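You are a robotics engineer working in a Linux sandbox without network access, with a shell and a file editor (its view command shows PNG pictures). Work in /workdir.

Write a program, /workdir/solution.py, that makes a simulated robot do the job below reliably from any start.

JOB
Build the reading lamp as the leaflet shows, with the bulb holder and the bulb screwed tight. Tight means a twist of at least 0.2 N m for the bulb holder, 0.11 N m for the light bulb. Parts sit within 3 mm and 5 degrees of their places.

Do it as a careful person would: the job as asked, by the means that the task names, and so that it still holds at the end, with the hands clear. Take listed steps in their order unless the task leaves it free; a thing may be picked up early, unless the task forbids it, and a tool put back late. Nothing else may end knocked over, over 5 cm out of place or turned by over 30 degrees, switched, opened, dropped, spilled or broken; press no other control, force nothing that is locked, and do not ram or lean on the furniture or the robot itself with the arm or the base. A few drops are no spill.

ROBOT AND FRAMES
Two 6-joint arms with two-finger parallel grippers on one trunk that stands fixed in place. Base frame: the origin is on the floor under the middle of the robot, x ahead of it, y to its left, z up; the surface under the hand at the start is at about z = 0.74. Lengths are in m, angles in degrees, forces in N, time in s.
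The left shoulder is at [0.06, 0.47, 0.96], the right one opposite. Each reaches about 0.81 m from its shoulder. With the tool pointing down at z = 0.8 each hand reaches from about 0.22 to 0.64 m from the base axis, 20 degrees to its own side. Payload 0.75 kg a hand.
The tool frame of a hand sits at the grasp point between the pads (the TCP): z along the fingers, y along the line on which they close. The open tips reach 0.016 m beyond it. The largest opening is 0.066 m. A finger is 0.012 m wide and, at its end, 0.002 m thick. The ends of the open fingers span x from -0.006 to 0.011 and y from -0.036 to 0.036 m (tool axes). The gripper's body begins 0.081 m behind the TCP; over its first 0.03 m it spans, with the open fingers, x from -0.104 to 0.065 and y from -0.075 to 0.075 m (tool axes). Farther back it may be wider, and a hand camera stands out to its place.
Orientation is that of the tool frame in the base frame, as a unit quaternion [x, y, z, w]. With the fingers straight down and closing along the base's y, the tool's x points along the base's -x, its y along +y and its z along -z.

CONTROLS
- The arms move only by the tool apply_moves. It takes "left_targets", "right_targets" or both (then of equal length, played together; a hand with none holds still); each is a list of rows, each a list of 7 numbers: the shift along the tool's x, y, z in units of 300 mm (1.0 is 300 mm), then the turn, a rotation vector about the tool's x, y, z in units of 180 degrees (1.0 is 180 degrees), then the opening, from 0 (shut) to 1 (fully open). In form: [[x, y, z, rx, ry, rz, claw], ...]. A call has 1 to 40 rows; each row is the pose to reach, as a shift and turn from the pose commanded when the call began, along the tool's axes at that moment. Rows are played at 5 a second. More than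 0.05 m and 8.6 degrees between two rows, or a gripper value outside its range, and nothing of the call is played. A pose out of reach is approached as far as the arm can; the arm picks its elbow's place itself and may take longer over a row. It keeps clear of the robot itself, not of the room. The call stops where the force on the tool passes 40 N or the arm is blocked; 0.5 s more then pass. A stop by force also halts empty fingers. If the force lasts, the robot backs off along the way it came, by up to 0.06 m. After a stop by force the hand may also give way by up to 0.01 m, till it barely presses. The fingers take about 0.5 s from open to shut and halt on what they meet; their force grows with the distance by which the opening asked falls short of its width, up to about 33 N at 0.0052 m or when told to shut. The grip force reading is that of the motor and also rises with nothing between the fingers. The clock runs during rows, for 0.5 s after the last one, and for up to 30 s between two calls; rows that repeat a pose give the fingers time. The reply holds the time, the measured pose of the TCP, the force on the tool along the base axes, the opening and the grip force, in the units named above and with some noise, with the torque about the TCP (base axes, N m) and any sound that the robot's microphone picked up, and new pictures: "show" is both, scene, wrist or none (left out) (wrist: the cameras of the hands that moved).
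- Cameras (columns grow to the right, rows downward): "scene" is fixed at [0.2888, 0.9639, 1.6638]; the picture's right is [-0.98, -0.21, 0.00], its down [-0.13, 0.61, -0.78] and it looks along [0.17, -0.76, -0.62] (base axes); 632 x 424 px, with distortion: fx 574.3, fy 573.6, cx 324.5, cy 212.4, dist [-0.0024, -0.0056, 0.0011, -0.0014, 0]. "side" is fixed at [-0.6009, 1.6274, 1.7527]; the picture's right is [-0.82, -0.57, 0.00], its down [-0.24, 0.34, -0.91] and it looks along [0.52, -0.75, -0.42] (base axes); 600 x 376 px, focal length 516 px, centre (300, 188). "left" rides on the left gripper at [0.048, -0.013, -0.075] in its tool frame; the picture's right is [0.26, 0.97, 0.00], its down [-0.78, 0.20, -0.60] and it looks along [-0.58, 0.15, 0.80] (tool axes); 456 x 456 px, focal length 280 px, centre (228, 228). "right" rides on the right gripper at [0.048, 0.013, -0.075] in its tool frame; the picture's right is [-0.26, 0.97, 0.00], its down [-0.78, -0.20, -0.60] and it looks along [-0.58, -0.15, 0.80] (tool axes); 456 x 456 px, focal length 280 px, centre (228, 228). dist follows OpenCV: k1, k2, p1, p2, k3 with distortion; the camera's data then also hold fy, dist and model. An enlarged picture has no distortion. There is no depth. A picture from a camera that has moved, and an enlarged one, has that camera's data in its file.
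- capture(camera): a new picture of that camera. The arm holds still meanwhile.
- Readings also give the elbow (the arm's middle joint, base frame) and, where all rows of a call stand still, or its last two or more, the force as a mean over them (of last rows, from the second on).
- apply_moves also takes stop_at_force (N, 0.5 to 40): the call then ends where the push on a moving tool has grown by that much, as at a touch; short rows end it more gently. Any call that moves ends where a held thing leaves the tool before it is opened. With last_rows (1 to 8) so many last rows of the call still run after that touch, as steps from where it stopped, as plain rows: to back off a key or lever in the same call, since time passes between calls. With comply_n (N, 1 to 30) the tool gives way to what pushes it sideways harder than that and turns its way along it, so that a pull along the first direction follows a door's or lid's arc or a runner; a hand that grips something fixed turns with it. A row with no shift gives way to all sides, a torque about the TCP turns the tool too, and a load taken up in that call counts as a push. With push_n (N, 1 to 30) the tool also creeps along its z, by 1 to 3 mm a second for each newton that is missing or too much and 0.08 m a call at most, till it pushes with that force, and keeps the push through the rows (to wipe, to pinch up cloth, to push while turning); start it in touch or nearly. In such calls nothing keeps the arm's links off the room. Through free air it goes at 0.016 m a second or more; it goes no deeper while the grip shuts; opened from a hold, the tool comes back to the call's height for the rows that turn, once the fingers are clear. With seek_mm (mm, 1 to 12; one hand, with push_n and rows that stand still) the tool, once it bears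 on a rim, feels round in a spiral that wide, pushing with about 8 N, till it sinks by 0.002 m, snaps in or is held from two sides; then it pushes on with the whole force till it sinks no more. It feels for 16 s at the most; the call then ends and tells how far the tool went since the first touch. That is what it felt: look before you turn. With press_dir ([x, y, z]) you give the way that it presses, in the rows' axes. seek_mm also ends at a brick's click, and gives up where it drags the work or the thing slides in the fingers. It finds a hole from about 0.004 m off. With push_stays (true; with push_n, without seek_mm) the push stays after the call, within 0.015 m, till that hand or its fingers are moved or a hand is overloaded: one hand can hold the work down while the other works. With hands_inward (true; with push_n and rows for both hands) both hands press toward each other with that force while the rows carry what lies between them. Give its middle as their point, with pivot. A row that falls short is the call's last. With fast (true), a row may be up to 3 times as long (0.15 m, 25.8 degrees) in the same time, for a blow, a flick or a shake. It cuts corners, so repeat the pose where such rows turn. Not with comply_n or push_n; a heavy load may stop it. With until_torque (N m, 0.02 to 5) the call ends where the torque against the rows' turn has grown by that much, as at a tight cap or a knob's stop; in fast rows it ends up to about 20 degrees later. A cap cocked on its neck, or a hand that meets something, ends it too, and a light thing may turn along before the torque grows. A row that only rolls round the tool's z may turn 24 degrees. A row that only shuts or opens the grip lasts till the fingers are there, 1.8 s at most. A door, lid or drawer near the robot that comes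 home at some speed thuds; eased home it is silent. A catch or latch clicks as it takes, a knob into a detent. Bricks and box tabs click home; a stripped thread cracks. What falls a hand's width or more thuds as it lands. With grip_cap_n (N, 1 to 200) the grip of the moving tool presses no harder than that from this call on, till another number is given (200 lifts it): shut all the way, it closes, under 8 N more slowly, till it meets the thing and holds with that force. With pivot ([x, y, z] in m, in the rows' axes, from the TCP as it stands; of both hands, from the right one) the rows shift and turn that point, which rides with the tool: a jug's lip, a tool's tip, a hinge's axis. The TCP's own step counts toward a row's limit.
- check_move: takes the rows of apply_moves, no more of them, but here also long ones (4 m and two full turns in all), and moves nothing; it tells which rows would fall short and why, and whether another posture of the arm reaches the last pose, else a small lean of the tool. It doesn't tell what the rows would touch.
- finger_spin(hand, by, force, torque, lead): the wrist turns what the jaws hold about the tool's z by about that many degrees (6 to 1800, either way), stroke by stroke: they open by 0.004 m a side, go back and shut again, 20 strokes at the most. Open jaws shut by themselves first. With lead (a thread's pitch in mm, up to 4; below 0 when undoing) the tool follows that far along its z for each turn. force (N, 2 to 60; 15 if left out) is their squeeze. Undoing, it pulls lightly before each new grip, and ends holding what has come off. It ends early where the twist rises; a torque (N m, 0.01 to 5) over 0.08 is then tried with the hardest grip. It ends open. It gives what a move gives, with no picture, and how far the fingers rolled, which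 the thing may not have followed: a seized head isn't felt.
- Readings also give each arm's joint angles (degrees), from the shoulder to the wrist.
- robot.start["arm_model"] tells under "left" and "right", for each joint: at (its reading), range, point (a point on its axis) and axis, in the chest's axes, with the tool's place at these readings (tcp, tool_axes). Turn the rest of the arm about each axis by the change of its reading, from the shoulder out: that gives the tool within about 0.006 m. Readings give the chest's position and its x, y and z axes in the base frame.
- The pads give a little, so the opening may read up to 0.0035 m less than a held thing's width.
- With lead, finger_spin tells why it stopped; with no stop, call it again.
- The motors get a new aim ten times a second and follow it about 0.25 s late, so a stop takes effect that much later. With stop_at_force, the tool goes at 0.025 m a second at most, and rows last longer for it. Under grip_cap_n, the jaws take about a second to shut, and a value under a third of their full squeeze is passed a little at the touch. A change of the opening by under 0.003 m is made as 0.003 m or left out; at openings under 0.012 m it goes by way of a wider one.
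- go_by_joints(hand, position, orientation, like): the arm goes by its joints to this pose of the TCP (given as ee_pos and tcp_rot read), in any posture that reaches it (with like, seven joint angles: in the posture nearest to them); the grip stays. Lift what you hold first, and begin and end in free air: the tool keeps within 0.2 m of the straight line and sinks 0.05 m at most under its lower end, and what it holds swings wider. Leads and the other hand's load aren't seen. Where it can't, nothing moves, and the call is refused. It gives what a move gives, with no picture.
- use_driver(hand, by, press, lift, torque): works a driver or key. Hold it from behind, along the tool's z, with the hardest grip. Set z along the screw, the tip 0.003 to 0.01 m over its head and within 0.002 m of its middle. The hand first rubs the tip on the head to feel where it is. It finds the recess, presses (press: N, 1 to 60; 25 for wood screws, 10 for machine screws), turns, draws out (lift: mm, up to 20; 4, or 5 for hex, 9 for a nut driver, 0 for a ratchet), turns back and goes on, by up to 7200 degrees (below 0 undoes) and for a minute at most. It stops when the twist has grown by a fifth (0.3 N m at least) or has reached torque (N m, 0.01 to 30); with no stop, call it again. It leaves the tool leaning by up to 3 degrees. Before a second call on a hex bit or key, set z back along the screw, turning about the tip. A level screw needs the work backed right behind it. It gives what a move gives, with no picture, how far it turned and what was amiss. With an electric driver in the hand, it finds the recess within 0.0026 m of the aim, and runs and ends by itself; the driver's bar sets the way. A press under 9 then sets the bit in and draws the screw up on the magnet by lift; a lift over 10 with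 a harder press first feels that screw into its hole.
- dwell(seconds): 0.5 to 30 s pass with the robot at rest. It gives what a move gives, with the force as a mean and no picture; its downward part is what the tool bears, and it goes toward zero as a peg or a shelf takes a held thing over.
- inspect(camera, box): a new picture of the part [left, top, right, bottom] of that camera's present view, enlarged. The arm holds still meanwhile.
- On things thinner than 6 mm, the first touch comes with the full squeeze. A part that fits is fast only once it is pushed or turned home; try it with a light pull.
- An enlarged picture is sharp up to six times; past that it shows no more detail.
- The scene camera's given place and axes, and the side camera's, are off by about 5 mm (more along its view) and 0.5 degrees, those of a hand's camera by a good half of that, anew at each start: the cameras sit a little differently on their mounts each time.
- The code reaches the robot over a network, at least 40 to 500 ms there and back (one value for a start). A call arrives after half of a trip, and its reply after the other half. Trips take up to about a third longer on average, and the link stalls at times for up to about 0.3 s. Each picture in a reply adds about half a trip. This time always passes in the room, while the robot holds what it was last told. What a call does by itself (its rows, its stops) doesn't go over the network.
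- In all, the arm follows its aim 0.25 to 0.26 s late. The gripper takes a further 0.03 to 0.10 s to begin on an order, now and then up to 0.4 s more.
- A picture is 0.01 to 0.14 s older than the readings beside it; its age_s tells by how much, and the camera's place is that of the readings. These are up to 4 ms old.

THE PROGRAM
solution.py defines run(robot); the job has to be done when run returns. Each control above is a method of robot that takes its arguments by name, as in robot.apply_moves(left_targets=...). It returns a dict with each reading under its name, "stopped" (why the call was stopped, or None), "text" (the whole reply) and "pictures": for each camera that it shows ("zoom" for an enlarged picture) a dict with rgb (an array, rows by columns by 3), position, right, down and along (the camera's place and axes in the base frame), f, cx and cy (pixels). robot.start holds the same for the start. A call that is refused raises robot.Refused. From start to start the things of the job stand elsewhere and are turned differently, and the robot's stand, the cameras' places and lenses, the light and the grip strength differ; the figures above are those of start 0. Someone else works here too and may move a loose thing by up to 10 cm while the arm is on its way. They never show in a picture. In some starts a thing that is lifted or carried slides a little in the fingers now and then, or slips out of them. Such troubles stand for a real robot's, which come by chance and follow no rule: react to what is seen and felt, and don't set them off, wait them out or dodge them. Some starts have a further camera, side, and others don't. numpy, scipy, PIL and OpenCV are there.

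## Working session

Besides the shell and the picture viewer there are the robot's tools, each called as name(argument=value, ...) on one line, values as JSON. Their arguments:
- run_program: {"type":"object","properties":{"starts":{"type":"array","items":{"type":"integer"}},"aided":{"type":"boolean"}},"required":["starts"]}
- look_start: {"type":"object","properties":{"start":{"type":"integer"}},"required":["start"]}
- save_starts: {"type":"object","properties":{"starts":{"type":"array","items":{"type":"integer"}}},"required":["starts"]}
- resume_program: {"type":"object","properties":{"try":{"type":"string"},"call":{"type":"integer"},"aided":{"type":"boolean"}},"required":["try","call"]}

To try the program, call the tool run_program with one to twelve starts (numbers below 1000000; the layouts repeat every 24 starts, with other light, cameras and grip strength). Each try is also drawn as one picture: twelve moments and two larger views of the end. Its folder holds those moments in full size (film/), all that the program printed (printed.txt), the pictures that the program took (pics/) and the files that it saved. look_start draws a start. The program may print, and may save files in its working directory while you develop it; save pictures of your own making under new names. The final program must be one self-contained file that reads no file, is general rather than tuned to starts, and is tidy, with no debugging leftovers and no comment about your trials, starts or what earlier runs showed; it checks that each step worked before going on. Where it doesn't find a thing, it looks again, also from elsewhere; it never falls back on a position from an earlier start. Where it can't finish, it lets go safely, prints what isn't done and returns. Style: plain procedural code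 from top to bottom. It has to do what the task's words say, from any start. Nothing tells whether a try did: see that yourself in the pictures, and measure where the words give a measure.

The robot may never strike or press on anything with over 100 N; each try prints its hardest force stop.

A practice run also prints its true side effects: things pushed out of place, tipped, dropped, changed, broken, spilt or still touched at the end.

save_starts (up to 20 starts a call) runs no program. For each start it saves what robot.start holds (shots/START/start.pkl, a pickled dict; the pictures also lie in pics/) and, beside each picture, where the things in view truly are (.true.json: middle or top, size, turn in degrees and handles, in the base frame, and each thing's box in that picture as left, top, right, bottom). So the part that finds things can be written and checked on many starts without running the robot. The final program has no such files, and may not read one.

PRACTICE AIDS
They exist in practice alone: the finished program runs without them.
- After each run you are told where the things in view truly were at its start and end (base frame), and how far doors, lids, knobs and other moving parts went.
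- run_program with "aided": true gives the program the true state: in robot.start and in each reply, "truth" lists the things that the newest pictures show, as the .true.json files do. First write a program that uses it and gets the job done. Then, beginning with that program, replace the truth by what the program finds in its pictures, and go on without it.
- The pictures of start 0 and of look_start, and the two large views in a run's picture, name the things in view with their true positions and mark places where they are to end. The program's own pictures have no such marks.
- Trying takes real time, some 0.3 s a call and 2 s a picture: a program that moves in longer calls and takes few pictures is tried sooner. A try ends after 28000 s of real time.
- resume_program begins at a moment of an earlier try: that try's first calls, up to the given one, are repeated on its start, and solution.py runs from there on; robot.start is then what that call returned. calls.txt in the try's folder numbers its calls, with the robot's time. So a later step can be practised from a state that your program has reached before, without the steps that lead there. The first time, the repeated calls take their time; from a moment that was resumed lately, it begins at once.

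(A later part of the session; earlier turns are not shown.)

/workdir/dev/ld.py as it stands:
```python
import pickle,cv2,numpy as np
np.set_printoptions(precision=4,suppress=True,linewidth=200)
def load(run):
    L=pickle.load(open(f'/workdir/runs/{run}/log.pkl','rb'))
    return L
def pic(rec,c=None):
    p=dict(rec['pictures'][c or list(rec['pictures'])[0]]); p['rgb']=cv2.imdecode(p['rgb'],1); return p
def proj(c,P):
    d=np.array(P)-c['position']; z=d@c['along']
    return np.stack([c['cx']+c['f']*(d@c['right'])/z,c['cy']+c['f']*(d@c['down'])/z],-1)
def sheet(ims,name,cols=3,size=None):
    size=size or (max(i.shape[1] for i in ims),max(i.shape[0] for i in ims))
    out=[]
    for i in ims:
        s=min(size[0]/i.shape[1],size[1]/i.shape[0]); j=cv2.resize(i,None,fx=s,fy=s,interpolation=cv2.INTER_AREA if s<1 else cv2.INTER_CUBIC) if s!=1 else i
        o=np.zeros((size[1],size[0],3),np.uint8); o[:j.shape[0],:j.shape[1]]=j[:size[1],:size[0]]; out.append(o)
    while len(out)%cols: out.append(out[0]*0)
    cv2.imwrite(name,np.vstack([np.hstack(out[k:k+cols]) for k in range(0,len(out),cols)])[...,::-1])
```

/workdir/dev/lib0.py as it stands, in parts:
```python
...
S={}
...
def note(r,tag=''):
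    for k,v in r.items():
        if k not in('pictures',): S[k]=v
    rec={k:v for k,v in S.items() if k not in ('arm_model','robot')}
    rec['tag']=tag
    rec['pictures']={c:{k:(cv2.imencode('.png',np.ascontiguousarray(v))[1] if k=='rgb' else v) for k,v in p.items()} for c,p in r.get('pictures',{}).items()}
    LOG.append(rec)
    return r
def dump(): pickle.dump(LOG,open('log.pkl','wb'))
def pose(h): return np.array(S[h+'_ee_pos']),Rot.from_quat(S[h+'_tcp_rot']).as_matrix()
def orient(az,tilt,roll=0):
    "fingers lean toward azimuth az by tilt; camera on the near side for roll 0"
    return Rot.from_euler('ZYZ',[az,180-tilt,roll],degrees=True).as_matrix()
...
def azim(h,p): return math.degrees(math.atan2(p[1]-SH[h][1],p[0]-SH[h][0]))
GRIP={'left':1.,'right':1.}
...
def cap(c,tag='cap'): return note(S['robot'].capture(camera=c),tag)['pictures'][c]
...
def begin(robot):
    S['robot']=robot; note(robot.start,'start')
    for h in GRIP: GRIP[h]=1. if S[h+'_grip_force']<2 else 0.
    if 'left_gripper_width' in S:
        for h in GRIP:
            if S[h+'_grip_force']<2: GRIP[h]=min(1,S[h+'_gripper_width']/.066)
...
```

View /workdir/dev/a.png

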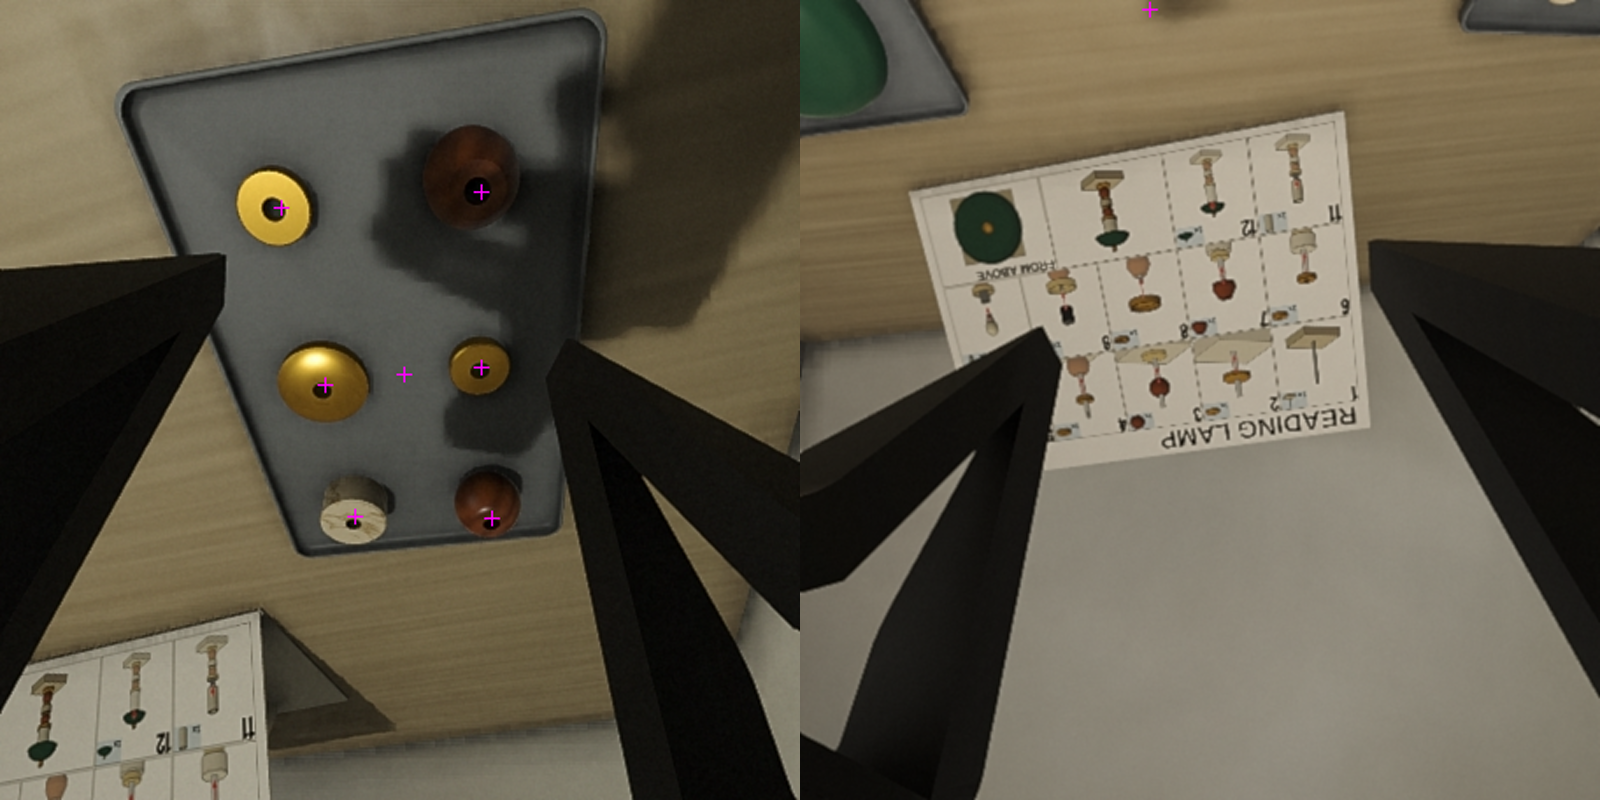

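```bash
cd /workdir; cat > dev/kin.py <<'E'
ARM={}
JI=[0,1,3,4,5,6]
def load_arms(start):
    for h in('left','right'):
        m=start['arm_model'][h]; c=np.array([0,0,.96])
        ax=np.array(m['axis'])[JI]; ax/=np.linalg.norm(ax,axis=1)[:,None]
        ARM[h]=dict(at=np.radians(m['at'])[JI],axis=ax,point=np.array(m['point'])[JI]+np.array(start['chest position']),
            tcp=np.array(m['tcp'])+np.array(start['chest position']),R=Rot.from_matrix(np.array(m['tool_axes']).T).as_matrix(),range=np.radians(m['range'])[JI])
def rod(a,t):
    K=np.array([[0,-a[2],a[1]],[a[2],0,-a[0]],[-a[1],a[0],0]])
    return np.eye(3)+math.sin(t)*K+(1-math.cos(t))*K@K
def fk(h,q,full=False):
    A=ARM[h]; R=np.eye(3); t=np.zeros(3); ax=[]; pt=[]
    for i in range(6):
        ax.append(R@A['axis'][i]); pt.append(R@A['point'][i]+t)
        Ri=rod(A['axis'][i],q[i]-A['at'][i]); t=t+R@(A['point'][i]-Ri@A['point'][i]); R=R@Ri
    p=R@A['tcp']+t; R=R@A['R']
    if not full: return p,R
    ax=np.array(ax); pt=np.array(pt)
    return p,R,np.vstack([np.cross(ax,p-pt).T,ax.T]),ax,pt
def ik(h,p,R,q):
    q=np.array(q,float)
    for i in range(60):
        p0,R0,J,_,_=fk(h,q,True)
        e=np.r_[p-p0,Rot.from_matrix(R@R0.T).as_rotvec()]
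        if np.abs(e).max()<1e-7: break
        d=np.linalg.solve(J.T@J+1e-6*np.eye(6),J.T@e); q+=d*min(1,.3/np.abs(d).max())
    return q
E
cat > dev/e2.py <<'E'
CMD={}
def qread(h): return ik(h,*pose(h),np.radians(S[h+'_joint angles'])[JI])
def cmove(h,p,R,tag='cmove',step=.03,rstep=6,hold=1,**kw):
    p0,R0=CMD[h]
    d=R0.T@(np.array(p)-p0); w=Rot.from_matrix(R0.T@R).as_rotvec(degrees=True)
    n=max(1,int(np.ceil(max(np.linalg.norm(d)/step,np.linalg.norm(w)/rstep))))
    rows=[list(d*i/n/.3)+list(w*i/n/180)+[GRIP[h]] for i in range(1,n+1)]
    rows=[[float(x) for x in r] for r in rows+[rows[-1]]*hold]
    CMD[h]=(np.array(p),R); S['cmd']=dict(CMD)
    return note(S['robot'].apply_moves(**{h+'_targets':rows},**kw),tag)
def run(robot):
    begin(robot); load_arms(robot.start)
    for h in GRIP: CMD[h]=pose(h)
    h='left'
    rng=np.random.default_rng(1)
    for k,(p,tilt,roll,daz) in enumerate([([.45,.25,.92],0,0,0),([.45,.25,.85],0,0,0),([.4,.25,1.0],0,0,0),([.5,.25,.9],0,60,0),([.5,.25,.9],0,120,0),([.55,.25,.9],0,160,0),([.5,.25,.9],0,0,0),([.5,.25,.9],0,-70,0),([.55,.25,.9],0,-140,0),([.5,.25,.9],0,0,0),([.52,.25,.92],25,0,0),([.52,.25,.92],25,0,60),([.52,.25,.92],25,0,-60),([.6,.25,.95],30,0,0),([.6,.25,.95],30,90,0),([.6,.25,.95],30,160,0),([.5,.25,.9],0,0,0),([.45,.25,.92],0,0,0)]):
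        cmove(h,p,orient(azim(h,p)+daz,tilt,roll)); cap(h,'pose')
    # joint steps
    q0=ik(h,*CMD[h],qread(h))
    for j in range(6):
        for a in [.5,1,1.5,2,3,2,1.5,1,0,-1,-2,-3,-2,-1,0]:
            q=q0.copy(); q[j]+=np.radians(a)
            cmove(h,*fk(h,q),tag=f'j{j}')
            if a in(3,-3,0): cap(h,f'jp{j}')
    dump()
E
cat dev/lib0.py dev/kin.py dev/e2.py > solution.py
```

```text
(no output)
```

run_program(starts=[1,8], aided=true)

```text
start 1: the program ran to its end; ended at 197 s after 150 calls; force stops 0; side effects: none; picture: runs/006_start1/film.png
truly, at the start (base frame, m): lamp foot middle [0.549, -0.116, 0.823], turned -97.0 degrees; brass collar middle [0.548, 0.183, 0.752], turned -7.0 degrees; cherry ball middle [0.658, 0.261, 0.764], turned -7.0 degrees; brass ring middle [0.449, 0.195, 0.751], turned -7.0 degrees; marble drum middle [0.647, 0.171, 0.758], turned -7.0 degrees; brass ring middle [0.559, 0.273, 0.751], turned -7.0 degrees; cherry cone middle [0.46, 0.285, 0.76], turned -7.0 degrees; brass dish middle [0.458, -0.332, 0.753], turned 2.0 degrees; opal sleeve middle [0.538, -0.328, 0.794], turned 2.0 degrees; lamp shade middle [0.653, -0.374, 0.775], turned 2.0 degrees; bulb holder middle [0.537, -0.429, 0.763], turned 2.0 degrees; light bulb middle [0.472, -0.431, 0.779], turned 2.0 degrees; grey shade tray middle [0.575, -0.377, 0.752], turned -88.0 degrees
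truly, at the end (base frame, m): lamp foot middle [0.549, -0.116, 0.823], turned -97.0 degrees; brass collar middle [0.548, 0.183, 0.752], turned -7.0 degrees; cherry ball middle [0.658, 0.261, 0.764], turned -7.0 degrees; brass ring middle [0.449, 0.195, 0.751], turned -7.0 degrees; marble drum middle [0.647, 0.171, 0.758], turned -7.0 degrees; brass ring middle [0.559, 0.273, 0.751], turned -7.0 degrees; cherry cone middle [0.46, 0.285, 0.76], turned -7.0 degrees; brass dish middle [0.458, -0.332, 0.753], turned 2.0 degrees; opal sleeve middle [0.538, -0.328, 0.794], turned 2.0 degrees; lamp shade middle [0.653, -0.374, 0.775], turned 2.0 degrees; bulb holder middle [0.537, -0.429, 0.763], turned 2.0 degrees; light bulb middle [0.472, -0.431, 0.779], turned 2.0 degrees; grey bead tray middle [0.554, 0.228, 0.747], turned -97.0 degrees; spindle middle [0.495, 0.54, 0.796], turned 0.0 degrees; divider middle [0.385, 0.543, 0.784], turned -90.0 degrees; grey shade tray middle [0.575, -0.377, 0.752], turned -88.0 degrees

start 8: the program ran to its end; ended at 205 s after 150 calls; force stops 0; side effects: none; picture: runs/006_start8/film.png
truly, at the start (base frame, m): lamp foot middle [0.551, -0.093, 0.823], turned -83.0 degrees; brass collar middle [0.559, 0.18, 0.752], turned 5.0 degrees; cherry ball middle [0.65, 0.278, 0.764], turned 5.0 degrees; brass ring middle [0.46, 0.17, 0.751], turned 5.0 degrees; marble drum middle [0.659, 0.189, 0.758], turned 5.0 degrees; brass ring middle [0.551, 0.269, 0.751], turned 5.0 degrees; cherry cone middle [0.451, 0.26, 0.76], turned 5.0 degrees; brass dish middle [0.451, -0.337, 0.753], turned 4.0 degrees; opal sleeve middle [0.531, -0.331, 0.794], turned 4.0 degrees; lamp shade middle [0.647, -0.374, 0.775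], turned 4.0 degrees; bulb holder middle [0.532, -0.431, 0.763], turned 4.0 degrees; light bulb middle [0.467, -0.436, 0.779], turned 4.0 degrees; grey bead tray middle [0.555, 0.224, 0.747], turned -85.0 degrees; grey shade tray middle [0.569, -0.379, 0.752], turned -86.0 degrees
truly, at the end (base frame, m): lamp foot middle [0.551, -0.093, 0.823], turned -83.0 degrees; brass collar middle [0.559, 0.18, 0.752], turned 5.0 degrees; cherry ball middle [0.65, 0.278, 0.764], turned 5.0 degrees; brass ring middle [0.46, 0.17, 0.751], turned 5.0 degrees; marble drum middle [0.659, 0.189, 0.758], turned 5.0 degrees; brass ring middle [0.551, 0.269, 0.751], turned 5.0 degrees; cherry cone middle [0.451, 0.26, 0.76], turned 5.0 degrees; brass dish middle [0.451, -0.337, 0.753], turned 4.0 degrees; opal sleeve middle [0.531, -0.331, 0.794], turned 4.0 degrees; lamp shade middle [0.647, -0.374, 0.775], turned 4.0 degrees; bulb holder middle [0.532, -0.431, 0.763], turned 4.0 degrees; light bulb middle [0.467, -0.436, 0.779], turned 4.0 degrees; grey bead tray middle [0.555, 0.224, 0.747], turned -85.0 degrees; spindle middle [0.495, 0.54, 0.796], turned 0.0 degrees; divider middle [0.385, 0.543, 0.784], turned -90.0 degrees; spindle middle [0.495, 0.59, 0.796], turned 0.0 degrees
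```

```bash
cd /workdir/dev; cat > an2.py <<'E'
from ld import *
import math,sys
from scipy.spatial.transform import Rotation as Rot
exec(open('kin.py').read())
run=sys.argv[1]
L=load(run); st=pickle.load(open('/workdir/shots/%s/start.pkl'%run.split('start')[1],'rb')); load_arms(st)
h='left'
def rd(r): return np.array(r[h+'_ee_pos']),Rot.from_quat(r[h+'_tcp_rot']).as_matrix()
for r in L:
    if r['tag'] in('cmove',) or (r['tag'][0]=='j' and r['tag'][1]!='p'):
        q=np.radians(r[h+'_joint angles'])[JI]
        qi=ik(h,*rd(r),q); qc=ik(h,*r['cmd'][h],q)
        J=fk(h,qi,True)[2]; tau=J.T@np.r_[r[h+'_wrist_force'],r[h+'_moment']]
        if r['tag']=='cmove': print(r['t'],np.round(np.degrees(qi-q),2),'cmd-q',np.round(np.degrees(qc-qi),2),'tau',np.round(tau,2))
        else:
            j=int(r['tag'][1])
            if not 'last' in dir() or last!=j: print(); print(j,end=': ')
            last=j
            print(f"[{np.degrees(qc[j]):.1f} {np.degrees(qc-qi)[j]:.2f} {tau[j]:.2f}]",end='')
E
python3 an2.py 006_start1;  python3 an2.py 006_start8 | tail -7
```

```text
3.0 [-0.04  0.01 -0.03 -0.03  0.1  -0.04] cmd-q [ 0.07  0.85  0.07 -0.67 -0.17  0.4 ] tau [ 0.51 -1.53 -1.73  0.19 -0.39  0.  ]
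5.3 [-0.03  0.03 -0.05  0.06 -0.01 -0.05] cmd-q [ 0.17  0.7   0.15 -0.86 -0.07  0.71] tau [ 0.   -1.42 -1.2  -0.03 -0.1   0.  ]
8.0 [ 0.04 -0.1   0.14 -0.03 -0.08  0.01] cmd-q [ 0.37 -1.24 -1.04 -0.56  0.77  0.45] tau [-0.03  2.03  0.88 -0.04 -0.64 -0.01]
11.3 [-0.05 -0.05  0.14  0.01 -0.12 -0.1 ] cmd-q [-0.17  1.07 -1.03 -0.64  0.02 -0.11] tau [0.17 0.8  3.71 0.2  2.72 0.05]
14.8 [ 0.01 -0.02  0.12 -0.05 -0.12  0.11] cmd-q [ 0.07  0.32 -0.07 -0.69  0.06 -0.12] tau [ 0.13 -0.08  1.23  0.05  0.84  0.01]
17.7 [ 0.01 -0.11  0.17  0.04 -0.11 -0.08] cmd-q [-0.03  0.53 -0.25 -0.75  0.02  0.04] tau [0.51 2.03 4.49 0.19 2.99 0.04]
24.6 [-0.01 -0.01  0.06  0.04 -0.08  0.05] cmd-q [ 0.28 -2.06  0.62 -0.63 -0.19  0.61] tau [ 0.3  -0.35 -3.69  0.08 -2.86 -0.03]
28.5 [ 0.    0.01 -0.09  0.09  0.14  0.08] cmd-q [ 0.26 -1.89  0.3  -0.94 -0.15  0.65] tau [ 0.13 -0.18 -3.88 -0.02 -2.84 -0.08]
32.6 [-0.    0.02 -0.07 -0.02  0.04  0.06] cmd-q [-0.02  0.51 -0.33 -0.64  0.19  0.49] tau [-0.03  1.6   4.24 -0.14  2.97 -0.02]
39.1 [-0.01 -0.01  0.04 -0.11 -0.07  0.02] cmd-q [ 0.28 -1.85  0.34 -0.78 -0.2   0.44] tau [-0.    0.04 -3.72 -0.04 -2.82  0.  ]
41.6 [-0.03 -0.1   0.14  0.08 -0.14 -0.  ] cmd-q [-0.2  -1.56  0.07 -0.98 -0.05  0.57] tau [ 0.18  0.72 -2.92  0.01 -1.86 -0.04]
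45.3 [ 0.   -0.07  0.01  0.01  0.02 -0.05] cmd-q [ 0.14  0.73 -0.58 -0.72  0.38  0.4 ] tau [-0.73  0.59  3.29  0.45  2.05 -0.  ]
50.9 [ 0.03 -0.09  0.   -0.07 -0.11  0.2 ] cmd-q [-0.14  0.45 -0.47 -0.41 -0.   -0.02] tau [ 1.55  0.73  3.54 -0.29  2.3  -0.04]
54.6 [-0.07  0.   -0.01  0.15  0.04 -0.09] cmd-q [ 0.24  0.69 -0.9  -1.15  0.12  0.75] tau [-0.06  0.64  3.44  0.02  2.34  0.02]
59.2 [-0.03  0.01  0.08  0.02 -0.01 -0.02] cmd-q [ 0.21  0.36 -0.14 -0.79 -0.21  0.05] tau [-0.01 -0.72  0.09  0.09  0.43  0.08]
63.1 [-0.03 -0.03 -0.07  0.21  0.08 -0.11] cmd-q [ 0.21  0.19  0.25 -1.53 -0.56  0.59] tau [-0.05 -0.98  0.38  0.07  0.7   0.08]
70.0 [ 0.03 -0.01  0.03 -0.04 -0.    0.07] cmd-q [-0.16 -0.56  0.26 -0.46 -0.07  0.59] tau [ 0.2  -1.01 -2.7   0.01 -1.52 -0.03]
72.0 [ 0.01 -0.07  0.05  0.06  0.06 -0.04] cmd-q [ 0.52 -1.27 -0.3  -0.65  0.08  0.5 ] tau [-0.26  0.   -3.48 -0.19 -2.38 -0.03]

0: [29.9 0.41 -0.26][30.4 0.34 -0.86][30.9 0.35 -0.39][31.4 0.31 -0.83][32.4 0.20 -0.19][31.4 0.00 0.21][30.9 -0.09 0.14][30.4 -0.15 0.09][29.4 -0.07 0.08][28.4 0.15 0.02][27.4 0.11 0.27][26.4 -0.17 -0.06][27.4 0.36 -0.10][28.4 0.31 -0.14][29.4 0.35 -0.52]
1: [21.8 -0.38 0.10][22.3 0.19 -0.31][22.8 0.63 -0.84][23.3 0.77 -0.32][24.3 0.76 -0.31][23.3 -0.26 -0.72][22.8 -0.76 1.03][22.3 -1.28 1.96][21.3 -1.51 0.69][20.3 -1.64 1.25][19.3 -1.50 1.01][18.3 -1.64 1.06][19.3 -0.61 -0.80][20.3 0.50 0.19][21.3 0.88 -0.57]
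2: [88.3 0.28 -1.52][88.8 0.40 -1.64][89.3 0.33 -1.70][89.8 0.29 -1.78][90.8 0.34 -1.63][89.8 -0.23 1.09][89.3 -0.34 3.15][88.8 -0.52 2.88][87.8 -0.34 1.34][86.8 -0.52 2.12][85.8 -0.59 2.40][84.8 -0.62 3.05][85.8 -0.02 -1.74][86.8 0.07 -1.73][87.8 0.06 -2.07]
3: [0.5 -0.41 -0.12][1.0 -0.29 -0.16][1.5 -0.55 -0.23][2.0 -0.41 0.05][3.0 -0.55 -0.21][2.0 -0.91 0.12][1.5 -0.94 0.11][1.0 -0.94 -0.05][0.0 -0.70 0.13][-1.0 -0.79 -0.12][-2.0 -0.56 -0.10][-3.0 -0.94 0.07][-2.0 -0.44 0.13][-1.0 -0.70 -0.02][0.0 -0.41 -0.18]
4: [71.4 0.23 0.51][71.9 0.25 0.72][72.4 0.25 -0.09][72.9 -0.24 1.64][73.9 -0.17 1.05][72.9 -0.08 0.36][72.4 0.01 0.05][71.9 0.11 -0.42][70.9 -0.25 0.46][69.9 -0.23 0.84][68.9 0.03 0.05][67.9 -0.55 1.17][68.9 0.57 -1.06][69.9 0.26 0.49][70.9 0.30 0.04]
5: [0.5 0.46 -0.04][1.0 0.87 -0.01][1.5 0.62 -0.04][2.0 1.00 -0.03][3.0 0.73 -0.06][2.0 0.07 -0.01][1.5 0.13 -0.01][1.0 0.48 0.02][-0.0 0.74 -0.01][-1.0 0.20 0.03][-2.0 0.13 -0.00][-3.0 0.19 -0.04][-2.0 0.93 -0.04][-1.0 0.48 -0.04][-0.0 0.66 -0.07]
0: [29.9 0.18 -0.28][30.4 0.33 -0.56][30.9 0.20 -0.14][31.4 0.13 -0.01][32.4 0.34 0.06][31.4 -0.38 0.04][30.9 -0.22 0.35][30.4 -0.12 0.29][29.4 -0.17 0.17][28.4 -0.12 0.43][27.4 -0.11 0.49][26.4 -0.03 0.27][27.4 0.24 0.15][28.4 0.25 -0.01][29.4 0.18 0.05]
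1: [21.8 -0.62 -0.45][22.3 -0.11 -0.12][22.8 0.37 -1.30][23.3 0.50 -0.12][24.3 0.81 -1.58][23.3 -0.22 -0.74][22.8 -0.73 -0.77][22.3 -1.22 1.61][21.3 -1.50 1.28][20.3 -1.47 1.57][19.3 -1.46 1.06][18.3 -1.35 1.25][19.3 -0.31 1.21][20.3 0.61 -1.31][21.3 0.61 -0.23]
2: [88.3 0.25 -1.62][88.8 0.11 -1.31][89.3 0.06 -2.23][89.8 0.05 -1.80][90.8 0.15 -1.73][89.8 -1.00 1.82][89.3 -0.50 3.61][88.8 -0.68 3.81][87.8 -0.61 4.25][86.8 -0.56 3.58][85.8 -0.46 3.76][84.8 -0.45 4.15][85.8 0.48 -0.67][86.8 0.11 -1.94][87.8 0.29 -1.99]
3: [0.5 -0.23 -0.10][1.0 -0.26 0.07][1.5 -0.38 -0.03][2.0 -0.41 0.14][3.0 -0.41 -0.08][2.0 -0.67 0.20][1.5 -0.56 0.04][1.0 -0.79 0.05][-0.0 -0.67 -0.06][-1.0 -0.59 0.02][-2.0 -0.50 0.06][-3.0 -0.62 0.01][-2.0 -0.50 -0.21][-1.0 -0.50 -0.15][-0.0 -0.38 -0.13]
4: [71.4 0.49 -1.10][71.9 0.63 -0.55][72.4 0.20 0.29][72.9 0.74 -1.05][73.9 -0.01 1.60][72.9 -0.30 1.38][72.4 0.10 -0.25][71.9 -0.39 1.21][70.9 -0.70 1.17][69.9 0.08 -0.96][68.9 0.16 -0.40][67.9 -0.41 1.11][68.9 0.37 -0.70][69.9 0.42 -0.12][70.9 0.64 -0.49]
5: [0.4 0.96 -0.00][0.9 0.25 -0.00][1.4 0.61 -0.07][1.9 0.30 0.00][2.9 0.73 -0.01][1.9 0.12 0.04][1.4 0.11 -0.01][0.9 -0.03 0.10][-0.1 -0.10 0.03][-1.1 -0.03 0.09][-2.1 0.12 0.04][-3.1 -0.14 0.02][-2.1 0.58 -0.06][-1.1 0.44 -0.04][-0.1 0.76 -0.01]
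```

```bash
cd /workdir/dev; cat > an3.py <<'E'
from ld import *
import math,sys
from scipy.spatial.transform import Rotation as Rot
run=sys.argv[1]
L=load(run)
ims=[]
T=[t for t in L[0]['truth'] if t['name'].split()[0] in('brass','cherry','marble') and t['centre'][1]>0]
for r in L:
    if r['tag']=='pose':
        p=pic(r); im=p['rgb'].copy()
        for t in T:
            u=proj(p,t['centre'][:2]+[t['foot_top_z'][1]])
            cv2.drawMarker(im,tuple(int(x) for x in u),(255,0,255),0,8)
        ims.append(im)
sheet(ims[:16],'a.png',4)
E
python3 an3.py 006_start8
```

```text
(no output)
```

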